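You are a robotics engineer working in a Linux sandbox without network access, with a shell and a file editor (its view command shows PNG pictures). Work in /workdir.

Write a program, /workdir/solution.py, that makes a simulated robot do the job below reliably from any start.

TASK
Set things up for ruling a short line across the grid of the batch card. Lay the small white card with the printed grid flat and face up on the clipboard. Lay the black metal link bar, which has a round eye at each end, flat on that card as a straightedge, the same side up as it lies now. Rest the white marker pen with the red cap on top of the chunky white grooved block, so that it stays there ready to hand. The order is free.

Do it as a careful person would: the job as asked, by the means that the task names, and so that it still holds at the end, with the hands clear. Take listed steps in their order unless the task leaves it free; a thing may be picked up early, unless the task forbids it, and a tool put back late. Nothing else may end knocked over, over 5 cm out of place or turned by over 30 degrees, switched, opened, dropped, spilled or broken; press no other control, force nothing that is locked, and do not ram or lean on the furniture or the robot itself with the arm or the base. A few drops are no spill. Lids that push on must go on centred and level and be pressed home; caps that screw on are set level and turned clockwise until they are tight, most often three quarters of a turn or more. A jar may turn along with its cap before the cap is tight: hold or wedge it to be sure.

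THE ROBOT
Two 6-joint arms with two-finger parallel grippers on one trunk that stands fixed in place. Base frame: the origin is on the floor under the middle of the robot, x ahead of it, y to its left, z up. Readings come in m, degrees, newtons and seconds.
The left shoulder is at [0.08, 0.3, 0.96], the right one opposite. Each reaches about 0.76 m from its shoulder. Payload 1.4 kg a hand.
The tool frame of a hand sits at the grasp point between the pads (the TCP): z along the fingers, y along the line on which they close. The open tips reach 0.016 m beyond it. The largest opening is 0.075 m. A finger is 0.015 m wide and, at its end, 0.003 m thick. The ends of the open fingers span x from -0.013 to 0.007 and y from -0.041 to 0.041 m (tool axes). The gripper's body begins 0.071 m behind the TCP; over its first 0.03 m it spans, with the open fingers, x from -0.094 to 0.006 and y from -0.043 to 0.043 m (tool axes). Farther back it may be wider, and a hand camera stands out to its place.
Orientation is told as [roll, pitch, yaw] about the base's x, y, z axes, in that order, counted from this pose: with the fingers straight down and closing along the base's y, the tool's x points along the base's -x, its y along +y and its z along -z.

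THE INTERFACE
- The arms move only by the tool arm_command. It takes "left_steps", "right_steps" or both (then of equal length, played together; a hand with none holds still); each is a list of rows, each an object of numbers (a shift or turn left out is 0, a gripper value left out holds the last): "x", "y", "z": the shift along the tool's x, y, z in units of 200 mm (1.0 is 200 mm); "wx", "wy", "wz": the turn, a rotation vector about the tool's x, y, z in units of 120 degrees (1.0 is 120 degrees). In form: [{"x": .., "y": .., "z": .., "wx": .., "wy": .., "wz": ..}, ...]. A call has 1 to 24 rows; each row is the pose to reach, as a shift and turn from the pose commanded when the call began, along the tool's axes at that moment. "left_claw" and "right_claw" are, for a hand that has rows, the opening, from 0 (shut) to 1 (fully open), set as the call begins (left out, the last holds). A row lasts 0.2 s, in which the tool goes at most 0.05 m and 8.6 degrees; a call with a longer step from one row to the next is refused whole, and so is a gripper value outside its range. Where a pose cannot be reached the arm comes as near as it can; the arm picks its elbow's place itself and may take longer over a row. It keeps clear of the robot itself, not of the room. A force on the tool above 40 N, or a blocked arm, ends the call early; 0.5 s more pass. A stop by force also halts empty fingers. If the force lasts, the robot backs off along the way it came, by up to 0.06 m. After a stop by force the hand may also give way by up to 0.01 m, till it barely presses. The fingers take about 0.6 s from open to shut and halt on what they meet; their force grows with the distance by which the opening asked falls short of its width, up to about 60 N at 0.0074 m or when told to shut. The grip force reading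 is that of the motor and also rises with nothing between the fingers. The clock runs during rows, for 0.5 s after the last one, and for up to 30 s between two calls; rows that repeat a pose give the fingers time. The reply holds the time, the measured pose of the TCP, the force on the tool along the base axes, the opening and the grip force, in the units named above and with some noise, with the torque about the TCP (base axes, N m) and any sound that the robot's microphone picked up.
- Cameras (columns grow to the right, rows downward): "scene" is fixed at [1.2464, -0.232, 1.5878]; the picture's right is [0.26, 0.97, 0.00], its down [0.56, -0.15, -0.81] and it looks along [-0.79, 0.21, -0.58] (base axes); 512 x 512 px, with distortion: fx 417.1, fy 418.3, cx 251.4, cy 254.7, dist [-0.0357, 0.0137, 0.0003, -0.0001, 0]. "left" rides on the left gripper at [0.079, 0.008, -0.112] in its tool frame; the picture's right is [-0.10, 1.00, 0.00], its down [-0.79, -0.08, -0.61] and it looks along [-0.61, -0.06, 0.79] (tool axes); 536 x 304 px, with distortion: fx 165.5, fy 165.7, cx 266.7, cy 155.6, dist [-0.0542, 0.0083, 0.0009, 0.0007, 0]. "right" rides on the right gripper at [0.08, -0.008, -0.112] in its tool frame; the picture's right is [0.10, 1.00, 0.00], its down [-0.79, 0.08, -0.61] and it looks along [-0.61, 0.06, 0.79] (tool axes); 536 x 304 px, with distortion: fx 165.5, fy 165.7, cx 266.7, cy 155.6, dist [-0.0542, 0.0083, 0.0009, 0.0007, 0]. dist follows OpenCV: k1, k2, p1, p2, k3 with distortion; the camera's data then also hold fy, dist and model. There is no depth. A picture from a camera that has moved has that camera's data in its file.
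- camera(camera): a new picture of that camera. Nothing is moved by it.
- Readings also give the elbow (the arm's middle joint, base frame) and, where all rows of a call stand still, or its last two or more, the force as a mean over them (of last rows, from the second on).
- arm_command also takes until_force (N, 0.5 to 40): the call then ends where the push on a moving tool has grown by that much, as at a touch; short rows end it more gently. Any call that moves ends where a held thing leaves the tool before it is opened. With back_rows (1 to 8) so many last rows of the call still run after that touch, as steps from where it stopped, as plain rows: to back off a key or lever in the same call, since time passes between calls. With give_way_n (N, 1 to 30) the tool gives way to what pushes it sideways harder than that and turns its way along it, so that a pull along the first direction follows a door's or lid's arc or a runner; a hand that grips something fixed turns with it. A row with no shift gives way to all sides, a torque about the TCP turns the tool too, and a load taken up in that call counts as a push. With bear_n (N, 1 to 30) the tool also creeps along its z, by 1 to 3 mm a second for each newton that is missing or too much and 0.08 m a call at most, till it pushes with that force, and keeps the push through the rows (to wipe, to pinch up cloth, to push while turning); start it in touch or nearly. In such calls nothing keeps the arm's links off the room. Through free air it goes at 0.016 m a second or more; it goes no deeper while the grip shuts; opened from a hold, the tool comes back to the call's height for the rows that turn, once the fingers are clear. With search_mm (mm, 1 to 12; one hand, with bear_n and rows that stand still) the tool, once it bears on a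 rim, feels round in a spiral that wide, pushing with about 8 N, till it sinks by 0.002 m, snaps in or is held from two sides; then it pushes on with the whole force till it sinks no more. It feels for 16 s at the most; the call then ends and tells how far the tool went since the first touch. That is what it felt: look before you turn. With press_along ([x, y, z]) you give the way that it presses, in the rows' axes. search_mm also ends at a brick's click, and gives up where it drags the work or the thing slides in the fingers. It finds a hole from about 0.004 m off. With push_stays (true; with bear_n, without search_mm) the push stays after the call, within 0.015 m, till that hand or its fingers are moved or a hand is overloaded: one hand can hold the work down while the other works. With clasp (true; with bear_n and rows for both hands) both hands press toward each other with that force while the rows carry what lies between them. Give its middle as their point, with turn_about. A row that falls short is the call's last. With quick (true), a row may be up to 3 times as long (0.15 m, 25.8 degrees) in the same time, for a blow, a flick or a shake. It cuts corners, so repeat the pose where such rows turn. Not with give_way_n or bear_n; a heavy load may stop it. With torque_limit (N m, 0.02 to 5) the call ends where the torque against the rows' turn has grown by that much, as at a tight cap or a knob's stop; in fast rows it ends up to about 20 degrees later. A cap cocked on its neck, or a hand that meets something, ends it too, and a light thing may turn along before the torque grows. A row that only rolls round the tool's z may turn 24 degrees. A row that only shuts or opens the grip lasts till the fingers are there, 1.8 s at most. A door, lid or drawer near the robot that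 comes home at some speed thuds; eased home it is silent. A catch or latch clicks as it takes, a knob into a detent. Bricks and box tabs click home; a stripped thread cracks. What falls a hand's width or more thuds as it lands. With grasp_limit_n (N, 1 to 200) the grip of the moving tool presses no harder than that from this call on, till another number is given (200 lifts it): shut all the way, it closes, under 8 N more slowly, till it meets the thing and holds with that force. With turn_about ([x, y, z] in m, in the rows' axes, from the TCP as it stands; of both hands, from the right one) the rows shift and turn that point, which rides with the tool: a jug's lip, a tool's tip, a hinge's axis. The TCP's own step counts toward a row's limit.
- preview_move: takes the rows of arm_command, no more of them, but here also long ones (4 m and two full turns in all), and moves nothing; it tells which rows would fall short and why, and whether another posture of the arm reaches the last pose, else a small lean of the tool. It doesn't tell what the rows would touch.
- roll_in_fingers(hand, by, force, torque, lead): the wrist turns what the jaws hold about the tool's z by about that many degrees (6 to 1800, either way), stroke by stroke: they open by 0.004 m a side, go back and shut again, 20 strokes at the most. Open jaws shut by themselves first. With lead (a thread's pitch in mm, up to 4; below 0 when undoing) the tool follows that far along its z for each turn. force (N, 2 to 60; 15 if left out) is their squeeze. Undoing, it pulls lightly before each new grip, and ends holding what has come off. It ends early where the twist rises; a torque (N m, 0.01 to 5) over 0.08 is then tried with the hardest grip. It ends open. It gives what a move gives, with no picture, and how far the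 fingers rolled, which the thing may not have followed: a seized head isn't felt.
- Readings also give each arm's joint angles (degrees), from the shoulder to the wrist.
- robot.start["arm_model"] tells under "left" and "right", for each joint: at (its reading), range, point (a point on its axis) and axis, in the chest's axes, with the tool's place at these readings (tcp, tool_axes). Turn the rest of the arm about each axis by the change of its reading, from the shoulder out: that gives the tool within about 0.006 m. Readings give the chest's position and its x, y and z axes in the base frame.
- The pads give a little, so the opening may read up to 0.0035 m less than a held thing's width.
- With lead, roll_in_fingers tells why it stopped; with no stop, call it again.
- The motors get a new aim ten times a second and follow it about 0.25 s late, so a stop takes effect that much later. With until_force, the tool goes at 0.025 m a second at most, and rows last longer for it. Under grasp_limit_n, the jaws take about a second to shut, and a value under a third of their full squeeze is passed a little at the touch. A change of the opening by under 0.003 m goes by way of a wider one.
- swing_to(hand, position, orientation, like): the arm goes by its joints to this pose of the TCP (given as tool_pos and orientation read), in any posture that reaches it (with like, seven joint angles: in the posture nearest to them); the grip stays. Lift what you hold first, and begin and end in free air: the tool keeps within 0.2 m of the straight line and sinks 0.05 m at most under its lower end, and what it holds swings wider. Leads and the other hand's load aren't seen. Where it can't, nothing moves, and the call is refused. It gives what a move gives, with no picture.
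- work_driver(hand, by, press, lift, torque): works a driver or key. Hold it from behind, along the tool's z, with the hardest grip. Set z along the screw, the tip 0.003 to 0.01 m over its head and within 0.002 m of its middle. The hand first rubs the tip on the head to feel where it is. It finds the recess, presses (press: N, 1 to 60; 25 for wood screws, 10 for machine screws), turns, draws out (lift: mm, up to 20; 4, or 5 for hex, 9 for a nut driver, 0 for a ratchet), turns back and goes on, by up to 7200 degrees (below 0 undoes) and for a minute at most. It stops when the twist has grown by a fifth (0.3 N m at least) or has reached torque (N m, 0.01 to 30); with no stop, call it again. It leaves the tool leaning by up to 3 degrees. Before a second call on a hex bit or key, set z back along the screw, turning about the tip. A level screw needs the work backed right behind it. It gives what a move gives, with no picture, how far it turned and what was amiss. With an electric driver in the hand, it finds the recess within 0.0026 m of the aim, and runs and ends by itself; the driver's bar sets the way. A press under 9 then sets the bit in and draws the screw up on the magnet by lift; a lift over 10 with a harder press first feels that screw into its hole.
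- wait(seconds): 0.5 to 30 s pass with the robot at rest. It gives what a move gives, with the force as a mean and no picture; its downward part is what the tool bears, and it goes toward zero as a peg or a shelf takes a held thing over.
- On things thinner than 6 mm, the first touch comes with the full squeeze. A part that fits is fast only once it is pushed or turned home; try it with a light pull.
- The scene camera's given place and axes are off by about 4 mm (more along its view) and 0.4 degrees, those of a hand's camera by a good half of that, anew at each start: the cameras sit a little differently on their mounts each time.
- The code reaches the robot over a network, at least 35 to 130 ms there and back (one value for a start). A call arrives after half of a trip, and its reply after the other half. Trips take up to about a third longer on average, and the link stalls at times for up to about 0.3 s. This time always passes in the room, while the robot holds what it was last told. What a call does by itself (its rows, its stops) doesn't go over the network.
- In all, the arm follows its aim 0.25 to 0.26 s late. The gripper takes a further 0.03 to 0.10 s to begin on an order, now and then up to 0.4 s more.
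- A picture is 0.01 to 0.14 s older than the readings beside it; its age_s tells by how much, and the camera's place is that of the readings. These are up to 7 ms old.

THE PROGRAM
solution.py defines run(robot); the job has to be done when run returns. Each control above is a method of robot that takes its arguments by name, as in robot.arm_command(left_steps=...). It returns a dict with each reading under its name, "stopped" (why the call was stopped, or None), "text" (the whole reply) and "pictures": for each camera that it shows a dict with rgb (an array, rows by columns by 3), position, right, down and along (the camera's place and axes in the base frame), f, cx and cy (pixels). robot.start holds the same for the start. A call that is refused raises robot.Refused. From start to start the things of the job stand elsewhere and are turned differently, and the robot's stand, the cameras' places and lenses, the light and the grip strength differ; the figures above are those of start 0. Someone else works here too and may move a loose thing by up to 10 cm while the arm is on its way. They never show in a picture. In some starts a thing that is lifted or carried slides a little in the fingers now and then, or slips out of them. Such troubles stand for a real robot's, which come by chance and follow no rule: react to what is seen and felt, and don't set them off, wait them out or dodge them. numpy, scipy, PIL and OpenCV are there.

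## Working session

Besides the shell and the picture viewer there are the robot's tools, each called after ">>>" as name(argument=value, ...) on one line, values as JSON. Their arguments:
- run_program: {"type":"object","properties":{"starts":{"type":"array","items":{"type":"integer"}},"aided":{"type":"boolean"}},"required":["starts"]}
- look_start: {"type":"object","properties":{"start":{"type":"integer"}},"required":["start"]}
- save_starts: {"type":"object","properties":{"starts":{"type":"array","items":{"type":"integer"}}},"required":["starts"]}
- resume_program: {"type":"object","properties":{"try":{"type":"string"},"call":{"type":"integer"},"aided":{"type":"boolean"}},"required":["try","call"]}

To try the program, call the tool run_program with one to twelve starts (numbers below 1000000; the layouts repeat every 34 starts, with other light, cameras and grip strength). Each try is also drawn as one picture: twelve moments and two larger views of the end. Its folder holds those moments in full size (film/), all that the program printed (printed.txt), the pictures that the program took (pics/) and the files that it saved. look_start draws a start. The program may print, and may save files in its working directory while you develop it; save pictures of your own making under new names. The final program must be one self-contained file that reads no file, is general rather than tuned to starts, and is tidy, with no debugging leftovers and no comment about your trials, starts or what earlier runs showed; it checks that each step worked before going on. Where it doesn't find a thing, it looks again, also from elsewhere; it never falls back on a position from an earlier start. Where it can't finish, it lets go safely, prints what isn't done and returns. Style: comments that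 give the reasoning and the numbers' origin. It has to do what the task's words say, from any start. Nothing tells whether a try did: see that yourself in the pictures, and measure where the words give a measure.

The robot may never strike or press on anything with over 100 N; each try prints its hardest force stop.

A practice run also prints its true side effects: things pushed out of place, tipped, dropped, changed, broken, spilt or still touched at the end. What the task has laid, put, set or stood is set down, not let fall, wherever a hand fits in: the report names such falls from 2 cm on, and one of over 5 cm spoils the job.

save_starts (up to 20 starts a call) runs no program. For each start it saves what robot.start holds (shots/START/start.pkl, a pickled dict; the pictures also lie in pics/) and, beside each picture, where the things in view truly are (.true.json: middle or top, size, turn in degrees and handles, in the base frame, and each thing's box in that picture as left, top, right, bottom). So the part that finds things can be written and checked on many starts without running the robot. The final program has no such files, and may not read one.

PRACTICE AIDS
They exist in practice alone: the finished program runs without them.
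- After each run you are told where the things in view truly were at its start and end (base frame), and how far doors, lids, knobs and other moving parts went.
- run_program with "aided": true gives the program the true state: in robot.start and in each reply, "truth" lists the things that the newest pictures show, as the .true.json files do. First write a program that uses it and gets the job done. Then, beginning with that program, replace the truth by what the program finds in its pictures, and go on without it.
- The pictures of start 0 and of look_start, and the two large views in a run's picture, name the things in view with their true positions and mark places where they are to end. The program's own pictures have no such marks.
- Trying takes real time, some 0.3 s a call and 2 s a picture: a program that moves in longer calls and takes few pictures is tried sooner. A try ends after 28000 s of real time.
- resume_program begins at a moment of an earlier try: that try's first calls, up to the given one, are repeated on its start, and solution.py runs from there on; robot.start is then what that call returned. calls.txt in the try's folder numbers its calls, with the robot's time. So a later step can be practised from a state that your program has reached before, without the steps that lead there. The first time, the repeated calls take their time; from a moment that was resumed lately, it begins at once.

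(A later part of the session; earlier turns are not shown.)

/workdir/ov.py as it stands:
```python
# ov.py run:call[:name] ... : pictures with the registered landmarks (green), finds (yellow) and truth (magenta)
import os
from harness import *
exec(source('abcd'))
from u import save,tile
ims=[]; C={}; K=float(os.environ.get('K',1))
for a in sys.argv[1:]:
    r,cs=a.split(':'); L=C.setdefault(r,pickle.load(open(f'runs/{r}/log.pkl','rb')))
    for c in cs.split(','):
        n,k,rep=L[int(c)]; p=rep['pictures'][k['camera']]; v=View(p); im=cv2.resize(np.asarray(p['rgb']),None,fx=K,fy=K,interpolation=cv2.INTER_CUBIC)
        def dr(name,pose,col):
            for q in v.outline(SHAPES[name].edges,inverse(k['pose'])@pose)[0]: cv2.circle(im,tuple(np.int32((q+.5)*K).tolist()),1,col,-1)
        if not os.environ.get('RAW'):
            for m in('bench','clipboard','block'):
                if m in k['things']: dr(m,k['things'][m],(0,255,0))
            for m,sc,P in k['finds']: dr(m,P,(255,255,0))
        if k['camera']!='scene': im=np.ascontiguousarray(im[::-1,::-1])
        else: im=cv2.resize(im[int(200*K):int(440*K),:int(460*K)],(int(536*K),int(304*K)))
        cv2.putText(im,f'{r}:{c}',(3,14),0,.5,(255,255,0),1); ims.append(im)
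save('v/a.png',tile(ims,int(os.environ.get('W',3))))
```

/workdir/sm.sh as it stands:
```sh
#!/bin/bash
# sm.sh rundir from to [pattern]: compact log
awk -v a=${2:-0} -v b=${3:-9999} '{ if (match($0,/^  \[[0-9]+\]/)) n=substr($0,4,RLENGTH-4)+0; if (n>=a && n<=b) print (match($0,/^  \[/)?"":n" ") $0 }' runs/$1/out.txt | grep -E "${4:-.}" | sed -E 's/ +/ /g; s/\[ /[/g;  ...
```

>>> run_program(starts=[8,20,40,41,43,44,45,46], aided=true)

```text
start 8: the program ran to its end; ended at 321 s after 187 calls; force stops 0; side effects: none; picture: runs/029_start8/film.png
truly, at the start (base frame, m): index card middle [0.575, -0.338, 0.901], turned 32.0 degrees; clipboard middle [0.636, -0.013, 0.91], turned 2.0 degrees; link arm middle [0.653, 0.348, 0.907], turned 5.0 degrees; marker pen middle [0.62, 0.3, 0.909], turned 0.0 degrees; white nest block middle [0.633, 0.212, 0.935], turned -2.0 degrees; near fixture clamp middle [0.587, -0.537, 1.013], turned to 31.0 degrees (shut 0.0, open 95.0); black link arm bush middle [0.696, 0.352, 0.92], slid to 0.0 (shut 0.0, open 0.01); near fixture swing stop middle [0.72, -0.413, 1.043], turned to -90.0 degrees (shut -90.0, open 0.0); red tag middle [0.493, -0.095, 0.879], turned 0.0 degrees; sensor lead middle [0.781, -0.5, 0.931]; thin grey lead middle [0.794, 0.127, 0.906]
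truly, at the end (base frame, m): index card middle [0.598, 0.041, 0.906], turned 2.0 degrees; clipboard middle [0.634, -0.012, 0.91], turned 3.0 degrees; link arm middle [0.603, 0.038, 0.914], turned 4.0 degrees; marker pen middle [0.637, 0.183, 0.968], turned -1.0 degrees; white nest block middle [0.633, 0.212, 0.935], turned -2.0 degrees; red tag middle [0.493, -0.095, 0.879], turned 0.0 degrees; near fixture clamp middle [0.587, -0.537, 1.013], turned to 31.0 degrees (shut 0.0, open 95.0); near fixture swing stop middle [0.72, -0.413, 1.043], turned to -90.0 degrees (shut -90.0, open 0.0)
truly, parts that move: near fixture clamp turns from 0 (shut) to 95 (open) degrees: 31 at the start, 31 to 31 on the way, 31 at the end; black link arm bush slides from 0 (shut) to 10 (open) mm: 0 at the start, 0 to 0 on the way, 0 at the end; near fixture swing stop turns from -90 (shut) to 0 (open) degrees: -90 at the start, -90 to -90 on the way, -90 at the end

start 20: the program ran to its end; ended at 314 s after 192 calls; force stops 0; side effects: none; picture: runs/029_start20/film.png
truly, at the start (base frame, m): index card middle [0.679, -0.301, 0.901], turned -87.0 degrees; clipboard middle [0.686, -0.013, 0.91], turned 2.0 degrees; link arm middle [0.602, 0.39, 0.907], turned -10.0 degrees; marker pen middle [0.741, 0.297, 0.909], turned -9.0 degrees; white nest block middle [0.695, 0.204, 0.935], turned 0.0 degrees; red tag middle [0.543, -0.095, 0.879], turned 0.0 degrees; black link arm bush middle [0.644, 0.382, 0.92], slid to 0.0 (shut 0.0, open 0.01); near fixture clamp middle [0.637, -0.537, 1.013], turned to 31.0 degrees (shut 0.0, open 95.0); round sensor connector middle [0.785, -0.195, 0.907], turned 9.0 degrees; near fixture swing stop middle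 [0.77, -0.413, 1.043], turned to -90.0 degrees (shut -90.0, open 0.0)
truly, at the end (base frame, m): index card middle [0.664, 0.018, 0.906], turned -33.0 degrees; clipboard middle [0.684, -0.015, 0.91], turned 2.0 degrees; link arm middle [0.658, 0.023, 0.914], turned -32.0 degrees; marker pen middle [0.687, 0.183, 0.969], turned 0.0 degrees; white nest block middle [0.695, 0.205, 0.935], turned 0.0 degrees; red tag middle [0.543, -0.095, 0.879], turned 0.0 degrees; near fixture clamp middle [0.637, -0.537, 1.013], turned to 31.0 degrees (shut 0.0, open 95.0)
truly, parts that move: black link arm bush slides from 0 (shut) to 10 (open) mm: 0 at the start, 0 to 0 on the way, 0 at the end; near fixture clamp turns from 0 (shut) to 95 (open) degrees: 31 at the start, 31 to 31 on the way, 31 at the end; near fixture swing stop turns from -90 (shut) to 0 (open) degrees: -90 at the start, -90 to -90 on the way, -90 at the end

start 40: the program ran to its end; ended at 519 s after 257 calls; force stops 0; side effects: none; picture: runs/029_start40/film.png
truly, at the start (base frame, m): index card middle [0.557, -0.265, 0.901], turned 176.0 degrees; clipboard middle [0.585, -0.012, 0.91], turned 2.0 degrees; link arm middle [0.644, 0.381, 0.907], turned -2.0 degrees; marker pen middle [0.57, 0.3, 0.909], turned 0.0 degrees; white nest block middle [0.577, 0.224, 0.935], turned 173.0 degrees; red tag middle [0.443, -0.095, 0.879], turned 0.0 degrees; near fixture clamp middle [0.537, -0.537, 1.013], turned to 31.0 degrees (shut 0.0, open 95.0); round sensor connector middle [0.681, -0.176, 0.911], turned 7.0 degrees; near fixture swing stop middle [0.67, -0.413, 1.043], turned to -90.0 degrees (shut -90.0, open 0.0); black link arm bush middle [0.687, 0.38,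 0.92], slid to 0.0 (shut 0.0, open 0.01); sensor lead middle [0.731, -0.5, 0.931]
truly, at the end (base frame, m): index card middle [0.56, 0.016, 0.906], turned 158.0 degrees; clipboard middle [0.583, -0.012, 0.91], turned 2.0 degrees; link arm middle [0.597, 0.209, 0.977], turned -14.0 degrees; marker pen middle [0.582, 0.244, 0.969], turned -6.0 degrees; white nest block middle [0.577, 0.224, 0.935], turned 173.0 degrees; red tag middle [0.443, -0.095, 0.879], turned 0.0 degrees; near fixture clamp middle [0.537, -0.537, 1.013], turned to 31.0 degrees (shut 0.0, open 95.0); black link arm bush middle [0.641, 0.199, 0.981], slid to 0.0 (shut 0.0, open 0.01); near fixture swing stop middle [0.67, -0.413, 1.043], turned to -90.0 degrees (shut -90.0, open 0.0); round sensor connector middle [0.68, -0.175, 0.911], turned 8.0 degrees
truly, parts that move: near fixture clamp turns from 0 (shut) to 95 (open) degrees: 31 at the start, 31 to 31 on the way, 31 at the end; near fixture swing stop turns from -90 (shut) to 0 (open) degrees: -90 at the start, -90 to -90 on the way, -90 at the end; black link arm bush slides from 0 (shut) to 10 (open) mm: 0 at the start, 0 to 0 on the way, 0 at the end

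start 41: the program ran to its end; ended at 301 s after 174 calls; force stops 0; side effects: none; picture: runs/029_start41/film.png
truly, at the start (base frame, m): index card middle [0.567, -0.384, 0.901], turned -160.0 degrees; clipboard middle [0.615, -0.003, 0.91], turned 1.0 degrees; link arm middle [0.726, 0.373, 0.907], turned -175.0 degrees; marker pen middle [0.637, 0.313, 0.909], turned -179.0 degrees; white nest block middle [0.634, 0.239, 0.935], turned 5.0 degrees; near fixture clamp middle [0.587, -0.537, 1.013], turned to 31.0 degrees (shut 0.0, open 95.0); black link arm bush middle [0.683, 0.369, 0.92], slid to 0.0 (shut 0.0, open 0.01); near fixture swing stop middle [0.72, -0.413, 1.043], turned to -90.0 degrees (shut -90.0, open 0.0); red tag middle [0.493, -0.095, 0.879], turned 0.0 degrees; purple nutrunner bit middle [0.546, -0.85, 0.889], turned to 0.0 degrees (shut 0.0, open 360.0); sensor lead middle [0.781, -0.5, 0.931]; thin grey lead middle [0.791, 0.12, 0.906]
truly, at the end (base frame, m): index card middle [0.581, 0.041, 0.907], turned 173.0 degrees; clipboard middle [0.61, -0.004, 0.91], turned 2.0 degrees; link arm middle [0.588, 0.036, 0.915], turned 173.0 degrees; marker pen middle [0.637, 0.221, 0.969], turned -175.0 degrees; white nest block middle [0.634, 0.239, 0.935], turned 5.0 degrees; red tag middle [0.493, -0.095, 0.879], turned 0.0 degrees; near fixture clamp middle [0.587, -0.537, 1.013], turned to 31.0 degrees (shut 0.0, open 95.0); black link arm bush middle [0.545, 0.041, 0.928], slid to 0.0 (shut 0.0, open 0.01); near fixture swing stop middle [0.72, -0.413, 1.043], turned to -90.0 degrees (shut -90.0, open 0.0); round sensor connector middle [0.713, -0.192, 0.907], turned 1.0 degrees
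truly, parts that move: near fixture clamp turns from 0 (shut) to 95 (open) degrees: 31 at the start, 31 to 31 on the way, 31 at the end; black link arm bush slides from 0 (shut) to 10 (open) mm: 0 at the start, 0 to 0 on the way, 0 at the end; near fixture swing stop turns from -90 (shut) to 0 (open) degrees: -90 at the start, -90 to -90 on the way, -90 at the end; purple nutrunner bit turns from 0 (shut) to 360 (open) degrees: 0 at the start, 0 to 0 on the way, 0 at the end

start 43: the program ran to its end; ended at 273 s after 157 calls; force stops 0; side effects: none; picture: runs/029_start43/film.png
truly, at the start (base frame, m): index card middle [0.578, -0.349, 0.901], turned 47.0 degrees; clipboard middle [0.636, -0.013, 0.91], turned 2.0 degrees; link arm middle [0.562, 0.357, 0.907], turned 11.0 degrees; marker pen middle [0.717, 0.363, 0.909], turned -138.0 degrees; white nest block middle [0.647, 0.223, 0.935], turned -1.0 degrees; black link arm bush middle [0.604, 0.366, 0.92], slid to 0.0 (shut 0.0, open 0.01); near fixture clamp middle [0.587, -0.537, 1.013], turned to 31.0 degrees (shut 0.0, open 95.0); near fixture swing stop middle [0.72, -0.413, 1.043], turned to -90.0 degrees (shut -90.0, open 0.0); red tag middle [0.493, -0.095, 0.879], turned 0.0 degrees; purple nutrunner bit middle [0.546, -0.85, 0.889], turned to 0.0 degrees (shut 0.0, open 360.0); sensor lead middle [0.781, -0.5, 0.931]; thin grey lead middle [0.794, 0.124, 0.906]
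truly, at the end (base frame, m): index card middle [0.6, 0.004, 0.906], turned 134.0 degrees; clipboard middle [0.632, -0.017, 0.91], turned 2.0 degrees; link arm middle [0.604, -0.001, 0.914], turned -45.0 degrees; marker pen middle [0.634, 0.202, 0.969], turned 179.0 degrees; white nest block middle [0.647, 0.223, 0.935], turned 0.0 degrees; red tag middle [0.493, -0.095, 0.879], turned 0.0 degrees; near fixture clamp middle [0.587, -0.537, 1.013], turned to 31.0 degrees (shut 0.0, open 95.0); near fixture swing stop middle [0.72, -0.413, 1.043], turned to -90.0 degrees (shut -90.0, open 0.0)
truly, parts that move: black link arm bush slides from 0 (shut) to 10 (open) mm: 0 at the start, 0 to 0 on the way, 0 at the end; near fixture clamp turns from 0 (shut) to 95 (open) degrees: 31 at the start, 31 to 31 on the way, 31 at the end; near fixture swing stop turns from -90 (shut) to 0 (open) degrees: -90 at the start, -90 to -90 on the way, -90 at the end; purple nutrunner bit turns from 0 (shut) to 360 (open) degrees: 0 at the start, 0 to 0 on the way, 0 at the end

start 44: the program ran to its end; ended at 607 s after 353 calls; force stops 0; side effects: none; picture: runs/029_start44/film.png
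truly, at the start (base frame, m): index card middle [0.588, -0.237, 0.901], turned 88.0 degrees; clipboard middle [0.636, 0.038, 0.91], turned 2.0 degrees; link arm middle [0.672, 0.422, 0.907], turned 27.0 degrees; marker pen middle [0.62, 0.35, 0.909], turned 0.0 degrees; white nest block middle [0.597, 0.283, 0.935], turned 180.0 degrees; red tag middle [0.493, -0.045, 0.879], turned 0.0 degrees; near fixture clamp middle [0.587, -0.487, 1.013], turned to 31.0 degrees (shut 0.0, open 95.0); near fixture swing stop middle [0.72, -0.363, 1.043], turned to -90.0 degrees (shut -90.0, open 0.0); round sensor connector middle [0.732, -0.126, 0.911], turned 7.0 degrees; sensor lead middle [0.781, -0.45, 0.931]; black link arm bush middle [0.711, 0.441, 0.92], slid to 0.0 (shut 0.0, open 0.01)
truly, at the end (base frame, m): index card middle [0.606, 0.064, 0.906], turned 150.0 degrees; clipboard middle [0.635, 0.036, 0.91], turned 2.0 degrees; link arm middle [0.775, 0.395, 0.907], turned 75.0 degrees; marker pen middle [0.601, 0.294, 0.969], turned -8.0 degrees; white nest block middle [0.598, 0.277, 0.935], turned 177.0 degrees; near fixture clamp middle [0.587, -0.487, 1.013], turned to 31.0 degrees (shut 0.0, open 95.0); red tag middle [0.493, -0.045, 0.879], turned 0.0 degrees; near fixture swing stop middle [0.72, -0.363, 1.043], turned to -90.0 degrees (shut -90.0, open 0.0)
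truly, parts that move: near fixture clamp turns from 0 (shut) to 95 (open) degrees: 31 at the start, 31 to 31 on the way, 31 at the end; near fixture swing stop turns from -90 (shut) to 0 (open) degrees: -90 at the start, -90 to -90 on the way, -90 at the end; black link arm bush slides from 0 (shut) to 10 (open) mm: 0 at the start, 0 to 0 on the way, 0 at the end

start 45: the program ran to its end; ended at 282 s after 164 calls; force stops 0; side effects: none; picture: runs/029_start45/film.png
truly, at the start (base frame, m): index card middle [0.577, -0.312, 0.901], turned -64.0 degrees; clipboard middle [0.636, -0.013, 0.91], turned 2.0 degrees; link arm middle [0.643, 0.373, 0.907], turned 141.0 degrees; marker pen middle [0.62, 0.3, 0.909], turned 0.0 degrees; white nest block middle [0.645, 0.204, 0.935], turned 0.0 degrees; red tag middle [0.493, -0.095, 0.879], turned 0.0 degrees; black link arm bush middle [0.609, 0.4, 0.92], slid to 0.0 (shut 0.0, open 0.01); near fixture clamp middle [0.587, -0.537, 1.013], turned to 31.0 degrees (shut 0.0, open 95.0); round sensor connector middle [0.735, -0.195, 0.907], turned 9.0 degrees; near fixture swing stop middle [0.72, -0.413, 1.043], turned to -90.0 degrees (shut -90.0, open 0.0); thin grey lead middle [0.794, 0.115, 0.906]; sensor lead middle [0.781, -0.5, 0.931]
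truly, at the end (base frame, m): index card middle [0.608, 0.013, 0.906], turned -34.0 degrees; clipboard middle [0.635, -0.013, 0.91], turned 2.0 degrees; link arm middle [0.608, 0.013, 0.914], turned 148.0 degrees; marker pen middle [0.647, 0.18, 0.969], turned 0.0 degrees; white nest block middle [0.645, 0.204, 0.935], turned 0.0 degrees; red tag middle [0.493, -0.095, 0.879], turned 0.0 degrees; near fixture clamp middle [0.587, -0.537, 1.013], turned to 31.0 degrees (shut 0.0, open 95.0); black link arm bush middle [0.571, 0.036, 0.927], slid to 0.0 (shut 0.0, open 0.01); near fixture swing stop middle [0.72, -0.413, 1.043], turned to -90.0 degrees (shut -90.0, open 0.0)
truly, parts that move: black link arm bush slides from 0 (shut) to 10 (open) mm: 0 at the start, 0 to 0 on the way, 0 at the end; near fixture clamp turns from 0 (shut) to 95 (open) degrees: 31 at the start, 31 to 31 on the way, 31 at the end; near fixture swing stop turns from -90 (shut) to 0 (open) degrees: -90 at the start, -90 to -90 on the way, -90 at the end

start 46: the program ran to its end; ended at 369 s after 210 calls; force stops 0; side effects: none; picture: runs/029_start46/film.png
truly, at the start (base frame, m): index card middle [0.605, -0.337, 0.901], turned -37.0 degrees; clipboard middle [0.636, -0.063, 0.91], turned 2.0 degrees; link arm middle [0.657, 0.32, 0.907], turned -14.0 degrees; marker pen middle [0.568, 0.244, 0.909], turned 171.0 degrees; white nest block middle [0.645, 0.154, 0.935], turned 0.0 degrees; red tag middle [0.493, -0.145, 0.879], turned 0.0 degrees; black link arm bush middle [0.699, 0.309, 0.92], slid to 0.0 (shut 0.0, open 0.01); round sensor connector middle [0.735, -0.245, 0.907], turned 9.0 degrees; near fixture clamp middle [0.587, -0.587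, 1.013], turned to 31.0 degrees (shut 0.0, open 95.0); near fixture swing stop middle [0.72, -0.463, 1.043], turned to -90.0 degrees (shut -90.0, open 0.0)
truly, at the end (base frame, m): index card middle [0.612, -0.044, 0.906], turned -33.0 degrees; clipboard middle [0.632, -0.064, 0.91], turned 2.0 degrees; link arm middle [0.613, -0.045, 0.914], turned -33.0 degrees; marker pen middle [0.634, 0.133, 0.969], turned 179.0 degrees; white nest block middle [0.645, 0.154, 0.935], turned 0.0 degrees; red tag middle [0.493, -0.145, 0.879], turned 0.0 degrees; near fixture clamp middle [0.587, -0.587, 1.013], turned to 31.0 degrees (shut 0.0, open 95.0); black link arm bush middle [0.65, -0.069, 0.926], slid to 0.0 (shut 0.0, open 0.01); near fixture swing stop middle [0.72, -0.463, 1.043], turned to -90.0 degrees (shut -90.0, open 0.0); round sensor connector middle [0.728, -0.249, 0.907], turned 8.0 degrees
truly, parts that move: black link arm bush slides from 0 (shut) to 10 (open) mm: 0 at the start, 0 to 0 on the way, 0 at the end; near fixture clamp turns from 0 (shut) to 95 (open) degrees: 31 at the start, 31 to 31 on the way, 31 at the end; near fixture swing stop turns from -90 (shut) to 0 (open) degrees: -90 at the start, -90 to -90 on the way, -90 at the end
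```

```bash
cd /workdir; ./sm.sh 029_start40 60 330 'pick |TRUE link|NOT|stop|thud|spot link|take' | cut -c1-160 | head -40; echo;  ./sm.sh 029_start44 60 400 'pick |TRUE (link|block|marker)|NOT|stop|thud|take' | cut -c1-160 | head -70
```

```text
88 pick marker 1 final_places [-3 2 19] -15 27.0
 [102] 180s pick_up/take/grip n4 [565 306 919] lead [-5 -0 -11] 1 F [1 0 3] w 16 14 
126 spot link ok 0.82 [642 382 900] -1 err [-1 1] 1
126 pick link 0 final_places [1 0 16] 0 39.0
129 spot link ok 0.75 [642 381 900] -2 err [-1 0] -0
 [136] 234s pick_up/take/grip n4 [645 384 915] lead [-1 0 -11] 1 F [-2 -1 1] w 20 12 
 [138] 240s bring_over/travel/move n18 [596 234 1020] lead [0 0 0] 0 F [-2 1 -1] w 0 42 stopped in row 11 (left hand): the held thing left the tool; the command
143 TRUE link=[0.628, 0.324, 0.907] y9 t0
143 spot link ok 0.84 [626 324 900] 9 err [-1 0] 0
143 pick link 2 final_places [2 2 19] -10 33.0
146 spot link ok 0.82 [627 322 900] 9 err [-0 -1] 0
 [154] 270s pick_up/take/grip n4 [631 327 919] lead [-3 -3 -14] 1 F [-2 0 2] w 20 12 
 [156] 276s bring_over/travel/move n16 [565 196 1017] lead [0 0 0] 0 F [-12 2 -6] w 8 0 stopped in row 10 (left hand): the held thing left the tool; the command
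161 TRUE link=[0.597, 0.209, 0.977] y-14 t12
161 spot link, bush down NO 0.69 [607 210 958] 165 err [10 1] 179 tilt 12 z 0.977
162 spot link, bush down ok 0.77 [569 209 958] -1 err [-27 0] 13 tilt 12 z 0.977
165 spot link, bush down ok 0.63 [574 217 958] -16 err [-22 8] -2 tilt 12 z 0.977
165 pick link, bush down 21 final_places [-52 0 17] 0 33.0
168 spot link, bush down NO 0.56 [516 147 900] 4 err [-80 -61] 18 tilt 12 z 0.977
169 spot link, bush down ok 0.76 [569 209 958] -1 err [-27 0] 13 tilt 12 z 0.977
172 spot link, bush down ok 0.61 [574 216 958] -17 err [-22 7] -3 tilt 12 z 0.977
172 pick link, bush down 21 final_places [-52 0 17] 0 33.0
175 spot link, bush down NO 0.52 [613 209 958] 164 err [16 0] 178 tilt 12 z 0.977
176 spot link, bush down ok 0.76 [569 209 958] -1 err [-27 0] 13 tilt 12 z 0.977
179 spot link, bush down ok 0.59 [575 214 958] -14 err [-21 5] -0 tilt 12 z 0.977
179 pick link, bush down 21 final_places [-52 0 17] 0 33.0
182 spot link, bush down NO 0.65 [519 149 900] 5 err [-77 -59] 19 tilt 12 z 0.977
183 spot link, bush down ok 0.76 [569 209 958] -1 err [-27 0] 13 tilt 12 z 0.977
186 spot link, bush down ok 0.64 [574 216 958] -16 err [-22 7] -2 tilt 12 z 0.977
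186 pick link, bush down 21 final_places [-52 0 17] 0 33.0
189 spot link, bush down NO 0.58 [613 209 958] 166 err [16 0] -180 tilt 12 z 0.977
190 spot link, bush down ok 0.76 [569 209 958] -1 err [-27 0] 13 tilt 12 z 0.977
193 spot link, bush down ok 0.64 [575 216 958] -16 err [-21 7] -2 tilt 12 z 0.977
193 pick link, bush down 21 final_places [-52 0 17] 0 33.0
196 spot link, bush down NO 0.58 [516 148 900] 4 err [-80 -60] 18 tilt 12 z 0.977
197 spot link, bush down ok 0.76 [569 209 958] -1 err [-27 0] 13 tilt 12 z 0.977
200 spot link, bush down ok 0.61 [575 216 958] -16 err [-21 7] -2 tilt 12 z 0.977
200 pick link, bush down 21 final_places [-52 0 17] 0 33.0
203 spot link, bush down NO 0.61 [516 148 900] 4 err [-80 -60] 18 tilt 12 z 0.977
204 spot link, bush down ok 0.76 [569 209 958] -1 err [-27 0] 13 tilt 12 z 0.977

85 pick marker 3 final_places [-15 2 19] -15 30.0
 [101] 174s pick_up/take/grip n4 [603 354 918] lead [-0 -2 -12] 1 F [1 1 4] w 15 15 
105 TRUE marker=[0.589, 0.306, 0.999] y0 t15
114 TRUE marker=[0.6, 0.302, 0.97] y0 t15
119 TRUE marker=[0.6, 0.297, 0.969] y0 t18
136 pick link 0 final_places [1 0 17] -5 45.0
147 TRUE link=[0.735, 0.41, 0.907] y32 t0
 [148] 247s pick_up/take/grip n4 [669 424 915] lead [-1 -1 -12] 1 F [-5 -1 1] w 0 0 
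153 TRUE link=[0.739, 0.403, 0.907] y41 t0
153 pick link 27 final_places [-49 8 20] -25 48.0
 [169] 280s pick_up/take/grip n4 [694 376 917] lead [-4 -2 -11] 1 F [0 0 2] w 0 42 
174 TRUE link=[0.744, 0.387, 0.907] y53 t0
174 pick link 53 final_places [-55 10 21] -40 6.0
 [189] 321s pick_up/take/grip n4 [708 350 925] lead [-4 -1 -16] 2 F [-2 0 1] w 0 28 
194 TRUE link=[0.752, 0.386, 0.907] y67 t0
194 pick link 55 final_places [-55 12 21] -45 -6.0
 [210] 357s pick_up/take/grip n4 [722 340 915] lead [0 -2 -6] 0 F [0 0 0] w 0 41 
215 TRUE link=[0.762, 0.385, 0.907] y79 t0
215 pick link 67 final_places [-50 14 20] 45 51.0
234 TRUE block=[0.598, 0.278, 0.935] y177 t0
234 TRUE marker=[0.602, 0.294, 0.969] y-9 t18
234 pick link 66 final_places [-54 13 21] -45 -15.0
 [250] 420s pick_up/take/grip n4 [736 333 915] lead [-0 -0 -7] 0 F [0 0 1] w 0 41 
255 TRUE link=[0.77, 0.387, 0.907] y88 t0
255 pick link 48 final_places [34 16 24] 45 51.0
 [271] 455s pick_up/take/grip n4 [762 421 932] lead [0 0 0] 0 F [-8 -2 0] w 0 4 stopped in row 1 (left hand): the held thing left the tool; the commanded pose i
276 TRUE link=[0.775, 0.395, 0.907] y75 t0
276 pick link 90 final_places [-52 14 21] -45 39.0
 [289] 489s pick_up/take/grip n4 [749 344 940] lead [-7 2 -21] 3 F [4 -1 3] w 0 0 
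294 TRUE marker=[0.601, 0.294, 0.969] y-8 t18
294 pick link 92 final_places [-52 14 21] -45 39.0
 [307] 523s pick_up/take/grip n4 [749 344 940] lead [-8 2 -21] 3 F [3 0 2] w 0 24 
312 pick link 87 final_places [-52 14 21] -45 39.0
 [325] 554s pick_up/take/grip n4 [748 345 939] lead [-6 4 -20] 2 F [-1 -1 2] w 0 29 
353 NOT DONE: the link is not on the card: it cannot be got to stay there.
```

```bash
cd /workdir && ./sm.sh 029_start44 136 215 | cut -c1-130 | grep -v 'touch_down n1' | head -64; K=1.3 W=2 python ov.py 029_start44:147,168,188,209 029_start40:161,165
```

```text
 [136] look left fit 0.37
136 spot link ok 0.81 [665 423 900] 26 err [-6 1] -1
136 pick link 0 final_places [1 0 17] -5 45.0
 [137] 232s pick_up/travel/move n10 [652 423 963] lead [1 -0 -4] 0 F [3 1 1] w 56 0 
 [139] look left fit 0.36
139 spot link ok 0.78 [671 420 900] 26 err [-0 -1] -1
 [140] 235s pick_up/settle/nudge n5 [662 422 944] lead [4 -1 -5] 0 F [-8 -1 -2] w 56 0 
 [141] 236s pick_up/settle/nudge n1 [666 422 942] lead [2 -1 -4] 0 F [-15 -2 -3] w 56 0 
 [142] 238s pick_up/touch_down n5 [670 422 927] lead [0 -0 -9] 0 F [-6 -2 0] w 56 0 
 [147] look left fit 0.28
147 TRUE link=[0.735, 0.41, 0.907] y32 t0
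 [148] 247s pick_up/take/grip n4 [669 424 915] lead [-1 -1 -12] 1 F [-5 -1 1] w 0 0 
 [149] 249s attempt/pick_up/grip n4 [676 411 918] lead [-8 11 -15] 3 F [-4 -2 1] w 56 0 
 [150] 251s pick_up/move n9 [654 418 945] lead [0 4 12] 1 F [-1 0 -2] w 56 0 
 [151] 253s look_at/travel/move n7 [609 401 994] lead [-1 0 4] 0 F [4 0 0] w 75 0 
 [153] look left fit 0.40
153 TRUE link=[0.739, 0.403, 0.907] y41 t0
153 spot link ok 0.80 [738 402 900] 40 err [-0 -0] -1
153 pick link 27 final_places [-49 8 20] -25 48.0
 [154] 262s pick_up/travel/move n9 [680 373 973] lead [1 1 -6] 0 F [-11 -3 -2] w 59 0 
 [156] look left fit 0.31
156 spot link ok 0.80 [738 402 900] 40 err [-0 -0] -1
 [157] 266s pick_up/settle/nudge n5 [689 375 952] lead [2 1 -5] 0 F [-8 -2 -1] w 58 0 
 [158] 267s pick_up/touch_down n5 [698 377 939] lead [-1 0 -12] 1 F [3 1 2] w 58 0 
 [163] look left fit 0.22
 [164] 275s attempt/pick_up/grip n4 [697 377 921] lead [-2 -0 -9] 1 F [3 1 2] w 28 0 
 [165] 276s pick_up/touch_down n3 [696 377 922] lead [-4 -1 -1] 1 F [6 3 1] w 28 0 
 [169] 280s pick_up/take/grip n4 [694 376 917] lead [-4 -2 -11] 1 F [0 0 2] w 0 42 
 [170] 282s attempt/pick_up/grip n4 [695 361 927] lead [-5 13 -20] 3 F [2 0 4] w 58 0 
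 [171] 285s pick_up/move n10 [681 371 955] lead [0 3 11] 1 F [-3 -1 -3] w 58 0 
 [172] 288s look_at/travel/move n9 [638 403 1020] lead [0 -1 8] 1 F [5 2 -1] w 74 0 
 [174] look left fit 0.44
174 TRUE link=[0.744, 0.387, 0.907] y53 t0
174 spot link ok 0.80 [746 385 900] 51 err [2 -1] -2
174 pick link 53 final_places [-55 10 21] -40 6.0
 [175] 296s pick_up/travel/move n16 [670 347 975] lead [3 -1 -2] 0 F [-9 -2 -2] w 57 0 
 [177] look left fit 0.39
177 spot link ok 0.71 [747 386 900] 51 err [3 -0] -2
 [178] 301s pick_up/settle/nudge n5 [683 348 960] lead [3 -1 -4] 0 F [-2 1 0] w 57 0 
 [179] 306s pick_up/touch_down n21 [705 349 935] lead [-0 -2 -2] 0 F [2 1 2] w 57 0 
 [181] 310s pick_up/touch_down n5 [704 349 934] lead [-0 -2 -12] 1 F [0 1 2] w 57 0 
 [183] look left fit 0.33
 [184] 315s attempt/pick_up/grip n4 [703 348 927] lead [-0 -1 -5] 0 F [-2 0 0] w 27 0 
 [186] 317s pick_up/touch_down n3 [703 348 924] lead [-0 -0 -6] 0 F [-5 -1 1] w 27 0 
 [189] 321s pick_up/take/grip n4 [708 350 925] lead [-4 -1 -16] 2 F [-2 0 1] w 0 28 
 [190] 323s attempt/pick_up/grip n4 [714 349 934] lead [-11 -0 -25] 4 F [-1 -1 3] w 57 0 
 [191] 326s pick_up/move n11 [674 344 964] lead [-1 1 8] 0 F [4 1 0] w 57 0 
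 [192] 330s look_at/travel/move n16 [646 345 1018] lead [-0 0 10] 1 F [11 2 2] w 74 0 
 [194] look left fit 0.44
194 TRUE link=[0.752, 0.386, 0.907] y67 t0
194 spot link ok 0.79 [755 384 900] 64 err [3 -1] -3
194 pick link 55 final_places [-55 12 21] -45 -6.0
 [195] 338s pick_up/travel/move n18 [696 339 978] lead [3 0 -4] 0 F [-4 -1 -1] w 57 0 
 [197] look left fit 0.39
197 spot link ok 0.69 [757 385 900] 68 err [5 -0] 1
 [198] 343s pick_up/settle/nudge n5 [712 340 958] lead [2 -1 -4] 0 F [-4 0 0] w 57 0 
 [199] 345s pick_up/touch_down n5 [722 340 940] lead [2 -1 -7] 0 F [-4 0 1] w 57 0 
 [204] look left fit 0.34
 [205] 352s attempt/pick_up/grip n4 [723 340 925] lead [0 -1 -6] 0 F [1 1 1] w 27 0 
 [210] 357s pick_up/take/grip n4 [722 340 915] lead [0 -2 -6] 0 F [0 0 0] w 0 41 
 [211] 359s attempt/pick_up/grip n4 [734 341 935] lead [-13 -4 -26] 5 F [-1 -1 1] w 57 0 
 [212] 361s pick_up/move n10 [700 337 963] lead [-1 1 10] 1 F [-8 -1 -2] w 57 0 
 [213] 366s look_at/travel/move n18 [639 385 1022] lead [-2 -0 7] 0 F [7 1 2] w 74 0 
 [215] look left fit 0.50Traceback (most recent call last):
  File "/workdir/ov.py", line 10, in <module>
    n,k,rep=L[int(c)]; p=rep['pictures'][k['camera']]; v=View(p); im=cv2.resize(np.asarray(p['rgb']),None,fx=K,fy=K,interpolation=cv2.INTER_CUBIC)
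                                         ~^^^^^^^^^^
KeyError: 'camera'
```

View /workdir/v/a.png

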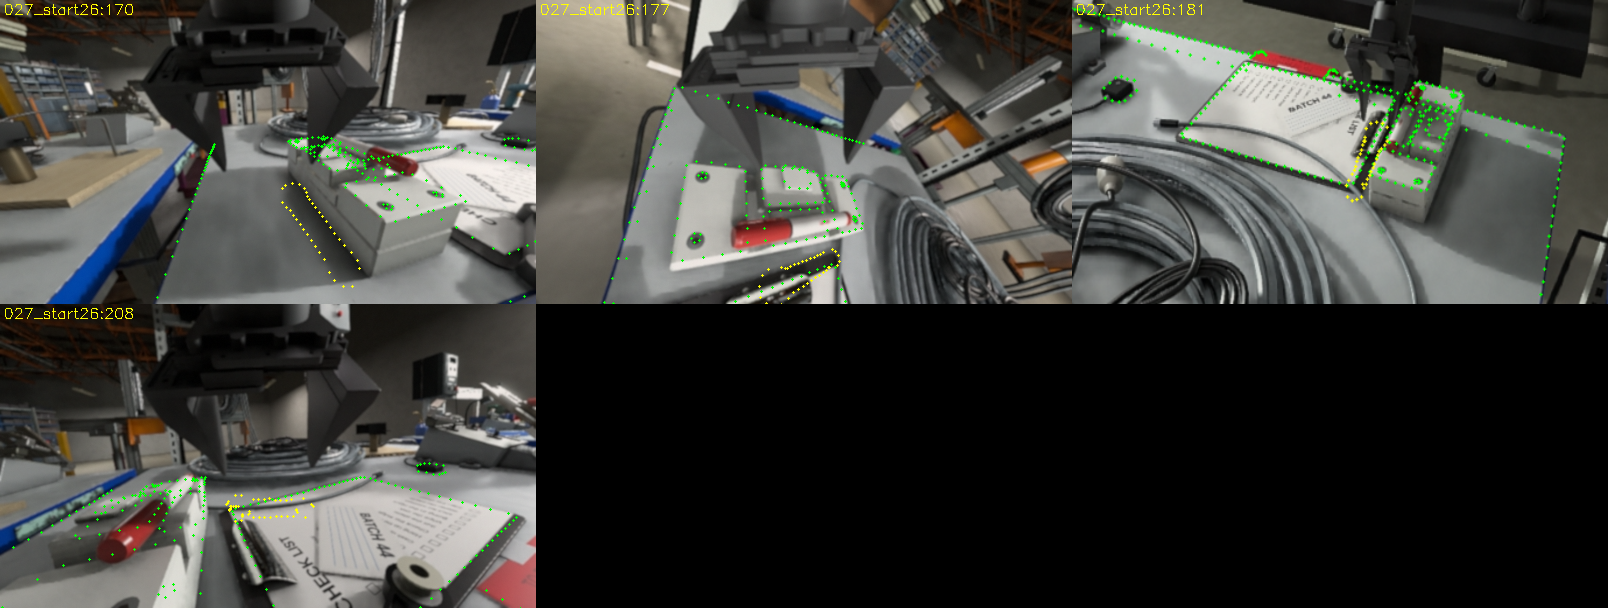

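```bash
cd /workdir && K=1.3 W=2 python ov.py 029_start44:147,163,183,204 029_start40:161,165
```

```text
(no output)
```

View /workdir/v/a.png

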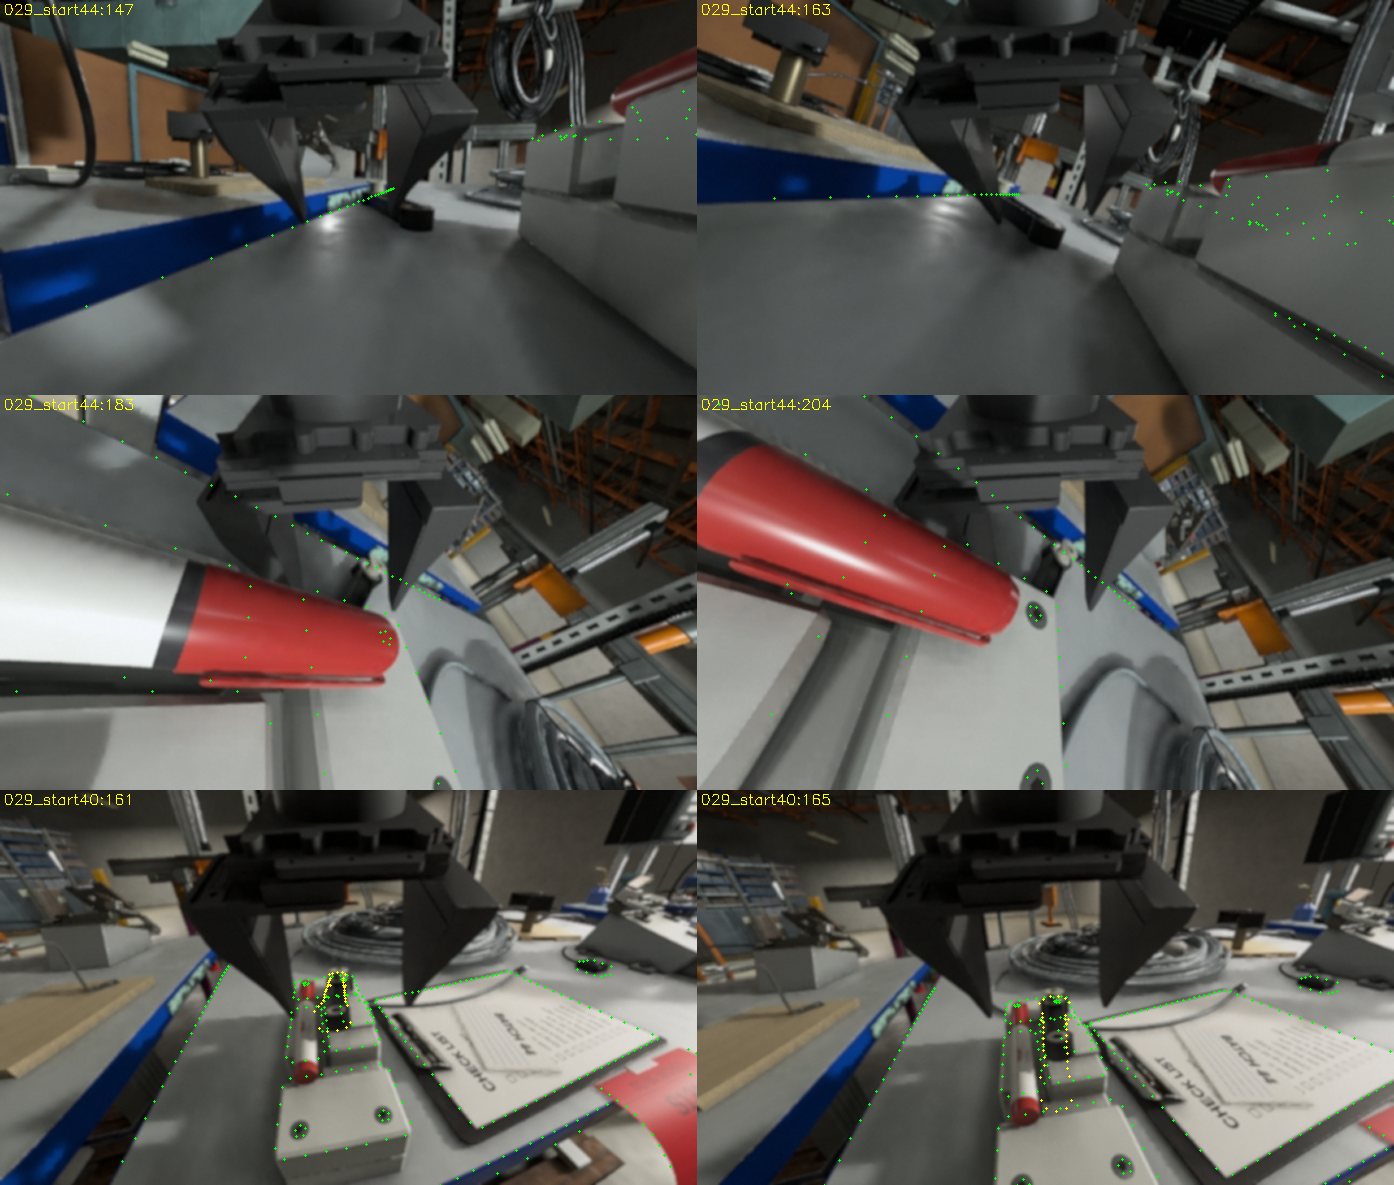

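```bash
cd /workdir && for d in runs/021_* runs/022_* runs/029_*; do n=$(grep -c 'left the tool' $d/out.txt); if [ $n -gt 0 ]; then echo "== $d"; ./sm.sh $(basename $d) 0 999 'left the tool|TRUE (link|marker)|take/' | grep -A1 -B1 'left the tool' | cut -c1-110; fi; done; for d in runs/021_* runs/022_* runs/029_*; do echo -n "$(basename $d): "; grep -E '^pick ' $d/out.txt | sed -E 's/pick //; s/_places//; s/\[ *(-?[0-9]+)[^]]*\]/x\1/; s/\.0//g' | tr '\n' ';' | cut -c1-220; echo; done | grep .
```

```text
== runs/022_start20
 [128] 223s pick_up/take/grip n4 [587 394 916] lead [-3 1 -14] 1 F [-1 0 3] w 18 26 
 [130] 228s bring_over/travel/move n17 [618 297 1016] lead [0 0 0] 0 F [7 2 2] w 0 40 stopped in row 8 (left h
135 TRUE link=[0.519, 0.222, 0.014] y-111 t90
== runs/029_start40
 [136] 234s pick_up/take/grip n4 [645 384 915] lead [-1 0 -11] 1 F [-2 -1 1] w 20 12 
 [138] 240s bring_over/travel/move n18 [596 234 1020] lead [0 0 0] 0 F [-2 1 -1] w 0 42 stopped in row 11 (lef
143 TRUE link=[0.628, 0.324, 0.907] y9 t0
 [154] 270s pick_up/take/grip n4 [631 327 919] lead [-3 -3 -14] 1 F [-2 0 2] w 20 12 
 [156] 276s bring_over/travel/move n16 [565 196 1017] lead [0 0 0] 0 F [-12 2 -6] w 8 0 stopped in row 10 (lef
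161 TRUE link=[0.597, 0.209, 0.977] y-14 t12
== runs/029_start44
255 TRUE link=[0.77, 0.387, 0.907] y88 t0
 [271] 455s pick_up/take/grip n4 [762 421 932] lead [0 0 0] 0 F [-8 -2 0] w 0 4 stopped in row 1 (left hand): 
276 TRUE link=[0.775, 0.395, 0.907] y75 t0
== runs/029_start46
 [136] 244s pick_up/take/grip n4 [574 243 917] lead [-5 0 -15] 2 F [-3 0 4] w 16 8 
 [138] 249s bring_over/travel/move n12 [611 177 1016] lead [0 0 0] 0 F [-4 0 -2] w 0 42 stopped in row 9 (left
143 TRUE marker=[0.59, 0.233, 0.91] y167 t36
 [155] 276s pick_up/take/grip n4 [598 231 917] lead [-6 -3 -20] 2 F [-4 1 3] w 16 14 
 [157] 282s bring_over/travel/move n11 [626 150 1022] lead [0 0 0] 0 F [8 -2 4] w 0 0 stopped in row 10 (left 
162 TRUE marker=[0.652, 0.229, 0.909] y169 t18
== runs/029_start8
 [127] 218s pick_up/take/grip n4 [658 349 917] lead [-4 0 -16] 2 F [0 0 4] w 20 14 
 [128] 222s pick_up/move n9 [653 348 942] lead [0 0 0] 0 F [2 0 1] w 0 0 stopped in row 9 (left hand): the hel
131 TRUE link=[0.647, 0.349, 0.907] y5 t0
 [141] 242s pick_up/take/grip n4 [651 350 916] lead [-2 0 -11] 1 F [-6 0 1] w 20 12 
 [142] 244s pick_up/move n9 [650 348 945] lead [0 0 0] 0 F [1 0 0] w 0 0 stopped in row 9 (left hand): the hel
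145 TRUE link=[0.642, 0.35, 0.907] y7 t0
021_start11: marker 0.2 final x-7 0 45;link 2.1 final x-1 5 42;
021_start12: marker 0.3 final x7 0 45;link 0.7 final x-15 0 48;
021_start14: link 5.4 final x-10 10 45;marker 0.3 final x7 0 48;
021_start15: marker 0.1 final x5 0 36;link 0.1 final x12 0 39;
021_start16: link 0 final x11 0 33;
021_start18: marker 5.3 final x26 20 39;link 0.3 final x13 0 48;
021_start19: link 0.7 final x-1 0 51;marker 7 final x0 30 48;
021_start20: marker 2.7 final x-32 10 48;
022_start15: marker 0.1 final x5 0 36;link 0.1 final x12 0 39;
022_start16: link 0 final x11 0 33;marker 0.1 final x-5 -5 30;
022_start20: link 1.1 final x-15 0 51;marker 18.5 final x-47 -30 51;
022_start21: marker 0.2 final x-5 -5 33;link 0.3 final x13 0 48;
022_start22: link 1.9 final x-15 5 51;marker 11.8 handy x-5 40 36;marker 0.5 final x-7 0 51;
022_start23: marker 1.3 final x6 -15 42;link 0.2 final x-1 0 45;
022_start24: link 0.2 final x-0 0 42;marker 0.3 final x-6 -5 39;
022_start25: marker 0 final x-5 0 33;link 12.4 final x0 -25 33;link 17.3 final x-53 0 48;link 20 final x-53 0 48;link 22.3 final x-54 0 51;link 34.4 final x-51 -30 48;link 29.9 final x-57 20 51;link 27.4 final x-56 15 51;link 0.1 fin
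022_start27: link 0.2 final x12 0 42;marker 0.2 final x6 -5 39;
029_start20: link 2.4 final x0 5 51;marker 2.9 final x-30 10 48;
029_start40: marker 1.2 final x-3 -15 27;link 0.1 final x1 0 39;link 2 final x2 -10 33;link, bush down 21 final x-52 0 33;link, bush down 21 final x-52 0 33;link, bush down 21 final x-52 0 33;link, bush down 21 final x-52 0 33;link, 
029_start41: marker 0.9 final x12 -10 39;link 6.8 final x11 0 51;
029_start43: link 0.3 final x1 0 45;marker 5 final x4 -30 36;
029_start44: marker 3.4 final x-15 -15 30;link 0.7 final x1 -5 45;link 27.4 final x-49 -25 48;link 53.3 final x-55 -40 6;link 55 final x-55 -45 -6;link 67.9 final x-50 45 51;link 66.2 final x-54 -45 -15;link 48.3 final x34 45 51;link
029_start45: link 4.1 final x0 10 42;marker 0.2 final x-4 0 45;
029_start46: link 2.8 final x-9 0 48;marker 0.3 final x4 0 45;marker 0.3 final x4 0 45;marker 0.4 final x4 -5 45;
029_start8: marker 3.6 final x-44 -5 39;link 0.3 final x0 0 48;link 0.3 final x0 0 48;link 0.3 final x0 0 48;
```

```bash
cd /workdir && for d in runs/02[3-8]_*; do echo -n "$(basename $d) $(grep -c 'pick_up/take' $d/out.txt)/$(grep -c 'left the tool' $d/out.txt); "; done; echo; ./sm.sh 029_start8 120 160 | grep -v 'touch_down' | cut -c1-130; ./sm.sh 022_start25 100 330 'pick |take|TRUE link' | cut -c1-100
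```

```text
023_start20 1/1; 024_start15 0/0; 025_start15 0/0; 026_start15 2/0; 027_start26 9/0; 027_start28 22/0; 027_start29 5/0; 027_start30 4/2; 027_start31 4/0; 027_start32 7/0; 027_start33 4/1; 028_start26 3/0; 028_start28 3/0; 028_start33 4/0; 
 [120] 209s pick_up/settle/nudge n5 [654 348 940] lead [-0 1 -8] 0 F [1 0 2] w 56 0 
 [126] look left fit 0.37
 [127] 218s pick_up/take/grip n4 [658 349 917] lead [-4 0 -16] 2 F [0 0 4] w 20 14 
 [128] 222s pick_up/move n9 [653 348 942] lead [0 0 0] 0 F [2 0 1] w 0 0 stopped in row 9 (left hand): the held thing left the too
 [129] 224s look_at/travel/move n9 [594 347 988] lead [0 0 10] 1 F [-1 0 -3] w 74 0 
 [131] look left fit 0.52
131 TRUE link=[0.647, 0.349, 0.907] y5 t0
131 spot link ok 0.84 [649 349 900] 5 err [2 0] -0
131 pick link 0 final_places [0 0 15] 0 48.0
 [132] 229s pick_up/travel/move n5 [650 350 961] lead [-0 -0 -7] 0 F [7 1 3] w 57 0 
 [134] look left fit 0.48
134 spot link ok 0.76 [648 352 900] 8 err [1 3] 3
 [135] 233s pick_up/settle/nudge n5 [649 352 942] lead [-0 -2 -9] 1 F [4 0 3] w 56 0 
 [140] look left fit 0.33
 [141] 242s pick_up/take/grip n4 [651 350 916] lead [-2 0 -11] 1 F [-6 0 1] w 20 12 
 [142] 244s pick_up/move n9 [650 348 945] lead [0 0 0] 0 F [1 0 0] w 0 0 stopped in row 9 (left hand): the held thing left the too
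 [143] 247s look_at/travel/move n7 [589 348 987] lead [-0 2 10] 0 F [-3 -1 -4] w 74 0 
 [145] look left fit 0.54
145 TRUE link=[0.642, 0.35, 0.907] y7 t0
145 spot link ok 0.83 [644 350 900] 6 err [2 0] -1
145 pick link 0 final_places [0 0 15] 0 48.0
 [146] 252s pick_up/travel/move n5 [644 352 963] lead [0 -1 -8] 0 F [6 1 3] w 58 0 
 [148] look left fit 0.50
148 spot link ok 0.76 [644 353 900] 9 err [2 3] 2
 [149] 256s pick_up/settle/nudge n5 [646 351 939] lead [-0 -1 -8] 0 F [-4 1 1] w 57 0 
 [155] look left fit 0.37
 [156] 266s pick_up/take/grip n4 [648 352 917] lead [-4 -1 -16] 2 F [0 0 3] w 20 13 
 [157] 268s pick_up/move n9 [641 348 939] lead [3 1 14] 1 F [-9 -1 -4] w 20 14 
 [158] 273s bring_over/travel/move n17 [598 39 948] lead [4 -3 1] 1 F [0 0 0] w 20 13 
 [160] look left fit 0.45
160 TRUE link=[0.591, 0.043, 0.935] y2 t2
160 spot card ok 0.48 [601 37 904] 3 err [4 -2] 1
119 pick link 12 final_places [0 6 21] -25 33.0
130 TRUE link=[0.735, 0.401, 0.907] y54 t0
 [136] 234s pick_up/take/grip n4 [677 412 917] lead [-3 -3 -10] 1 F [-6 0 0] w 0 19 
144 pick link 17 final_places [-53 5 15] 0 48.0
 [155] 270s pick_up/take/grip n4 [702 360 916] lead [-4 1 -15] 1 F [3 0 3] w 28 26 
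160 TRUE link=[0.748, 0.397, 0.907] y48 t0
160 pick link 20 final_places [-53 5 15] 0 48.0
 [171] 296s pick_up/take/grip n4 [711 355 916] lead [-3 -1 -15] 1 F [4 1 4] w 28 31 
176 TRUE link=[0.759, 0.393, 0.907] y46 t0
176 pick link 22 final_places [-54 5 15] 0 51.0
 [188] 322s pick_up/take/grip n4 [720 353 917] lead [-1 1 -11] 1 F [-4 0 1] w 28 31 
193 TRUE link=[0.768, 0.387, 0.907] y46 t0
193 pick link 34 final_places [-51 10 20] -30 48.0
 [209] 358s pick_up/take/grip n4 [734 355 925] lead [-7 -1 -17] 3 F [0 0 1] w 5 32 
214 TRUE link=[0.792, 0.351, 0.907] y13 t0
214 pick link 29 final_places [-57 -0 19] 20 51.0
226 pick link 27 final_places [-56 1 18] 15 51.0
 [241] 425s pick_up/take/grip n4 [742 338 924] lead [-5 -4 -10] 2 F [2 1 1] w 20 26 
245 TRUE link=[0.542, 0.046, 0.939] y-59 t13
252 TRUE link=[0.548, 0.035, 0.917] y-55 t14
257 TRUE link=[0.549, 0.036, 0.914] y-56 t0
257 pick link 0 final_places [0 0 17] 0 36.0
266 TRUE link=[0.554, 0.034, 0.914] y-56 t0
 [267] 469s pick_up/take/grip n4 [555 31 923] lead [-6 6 -12] 2 F [2 -1 4] w 20 31 
271 TRUE link=[0.548, 0.063, 0.93] y-35 t5
279 TRUE link=[0.565, 0.061, 0.914] y-31 t0
```

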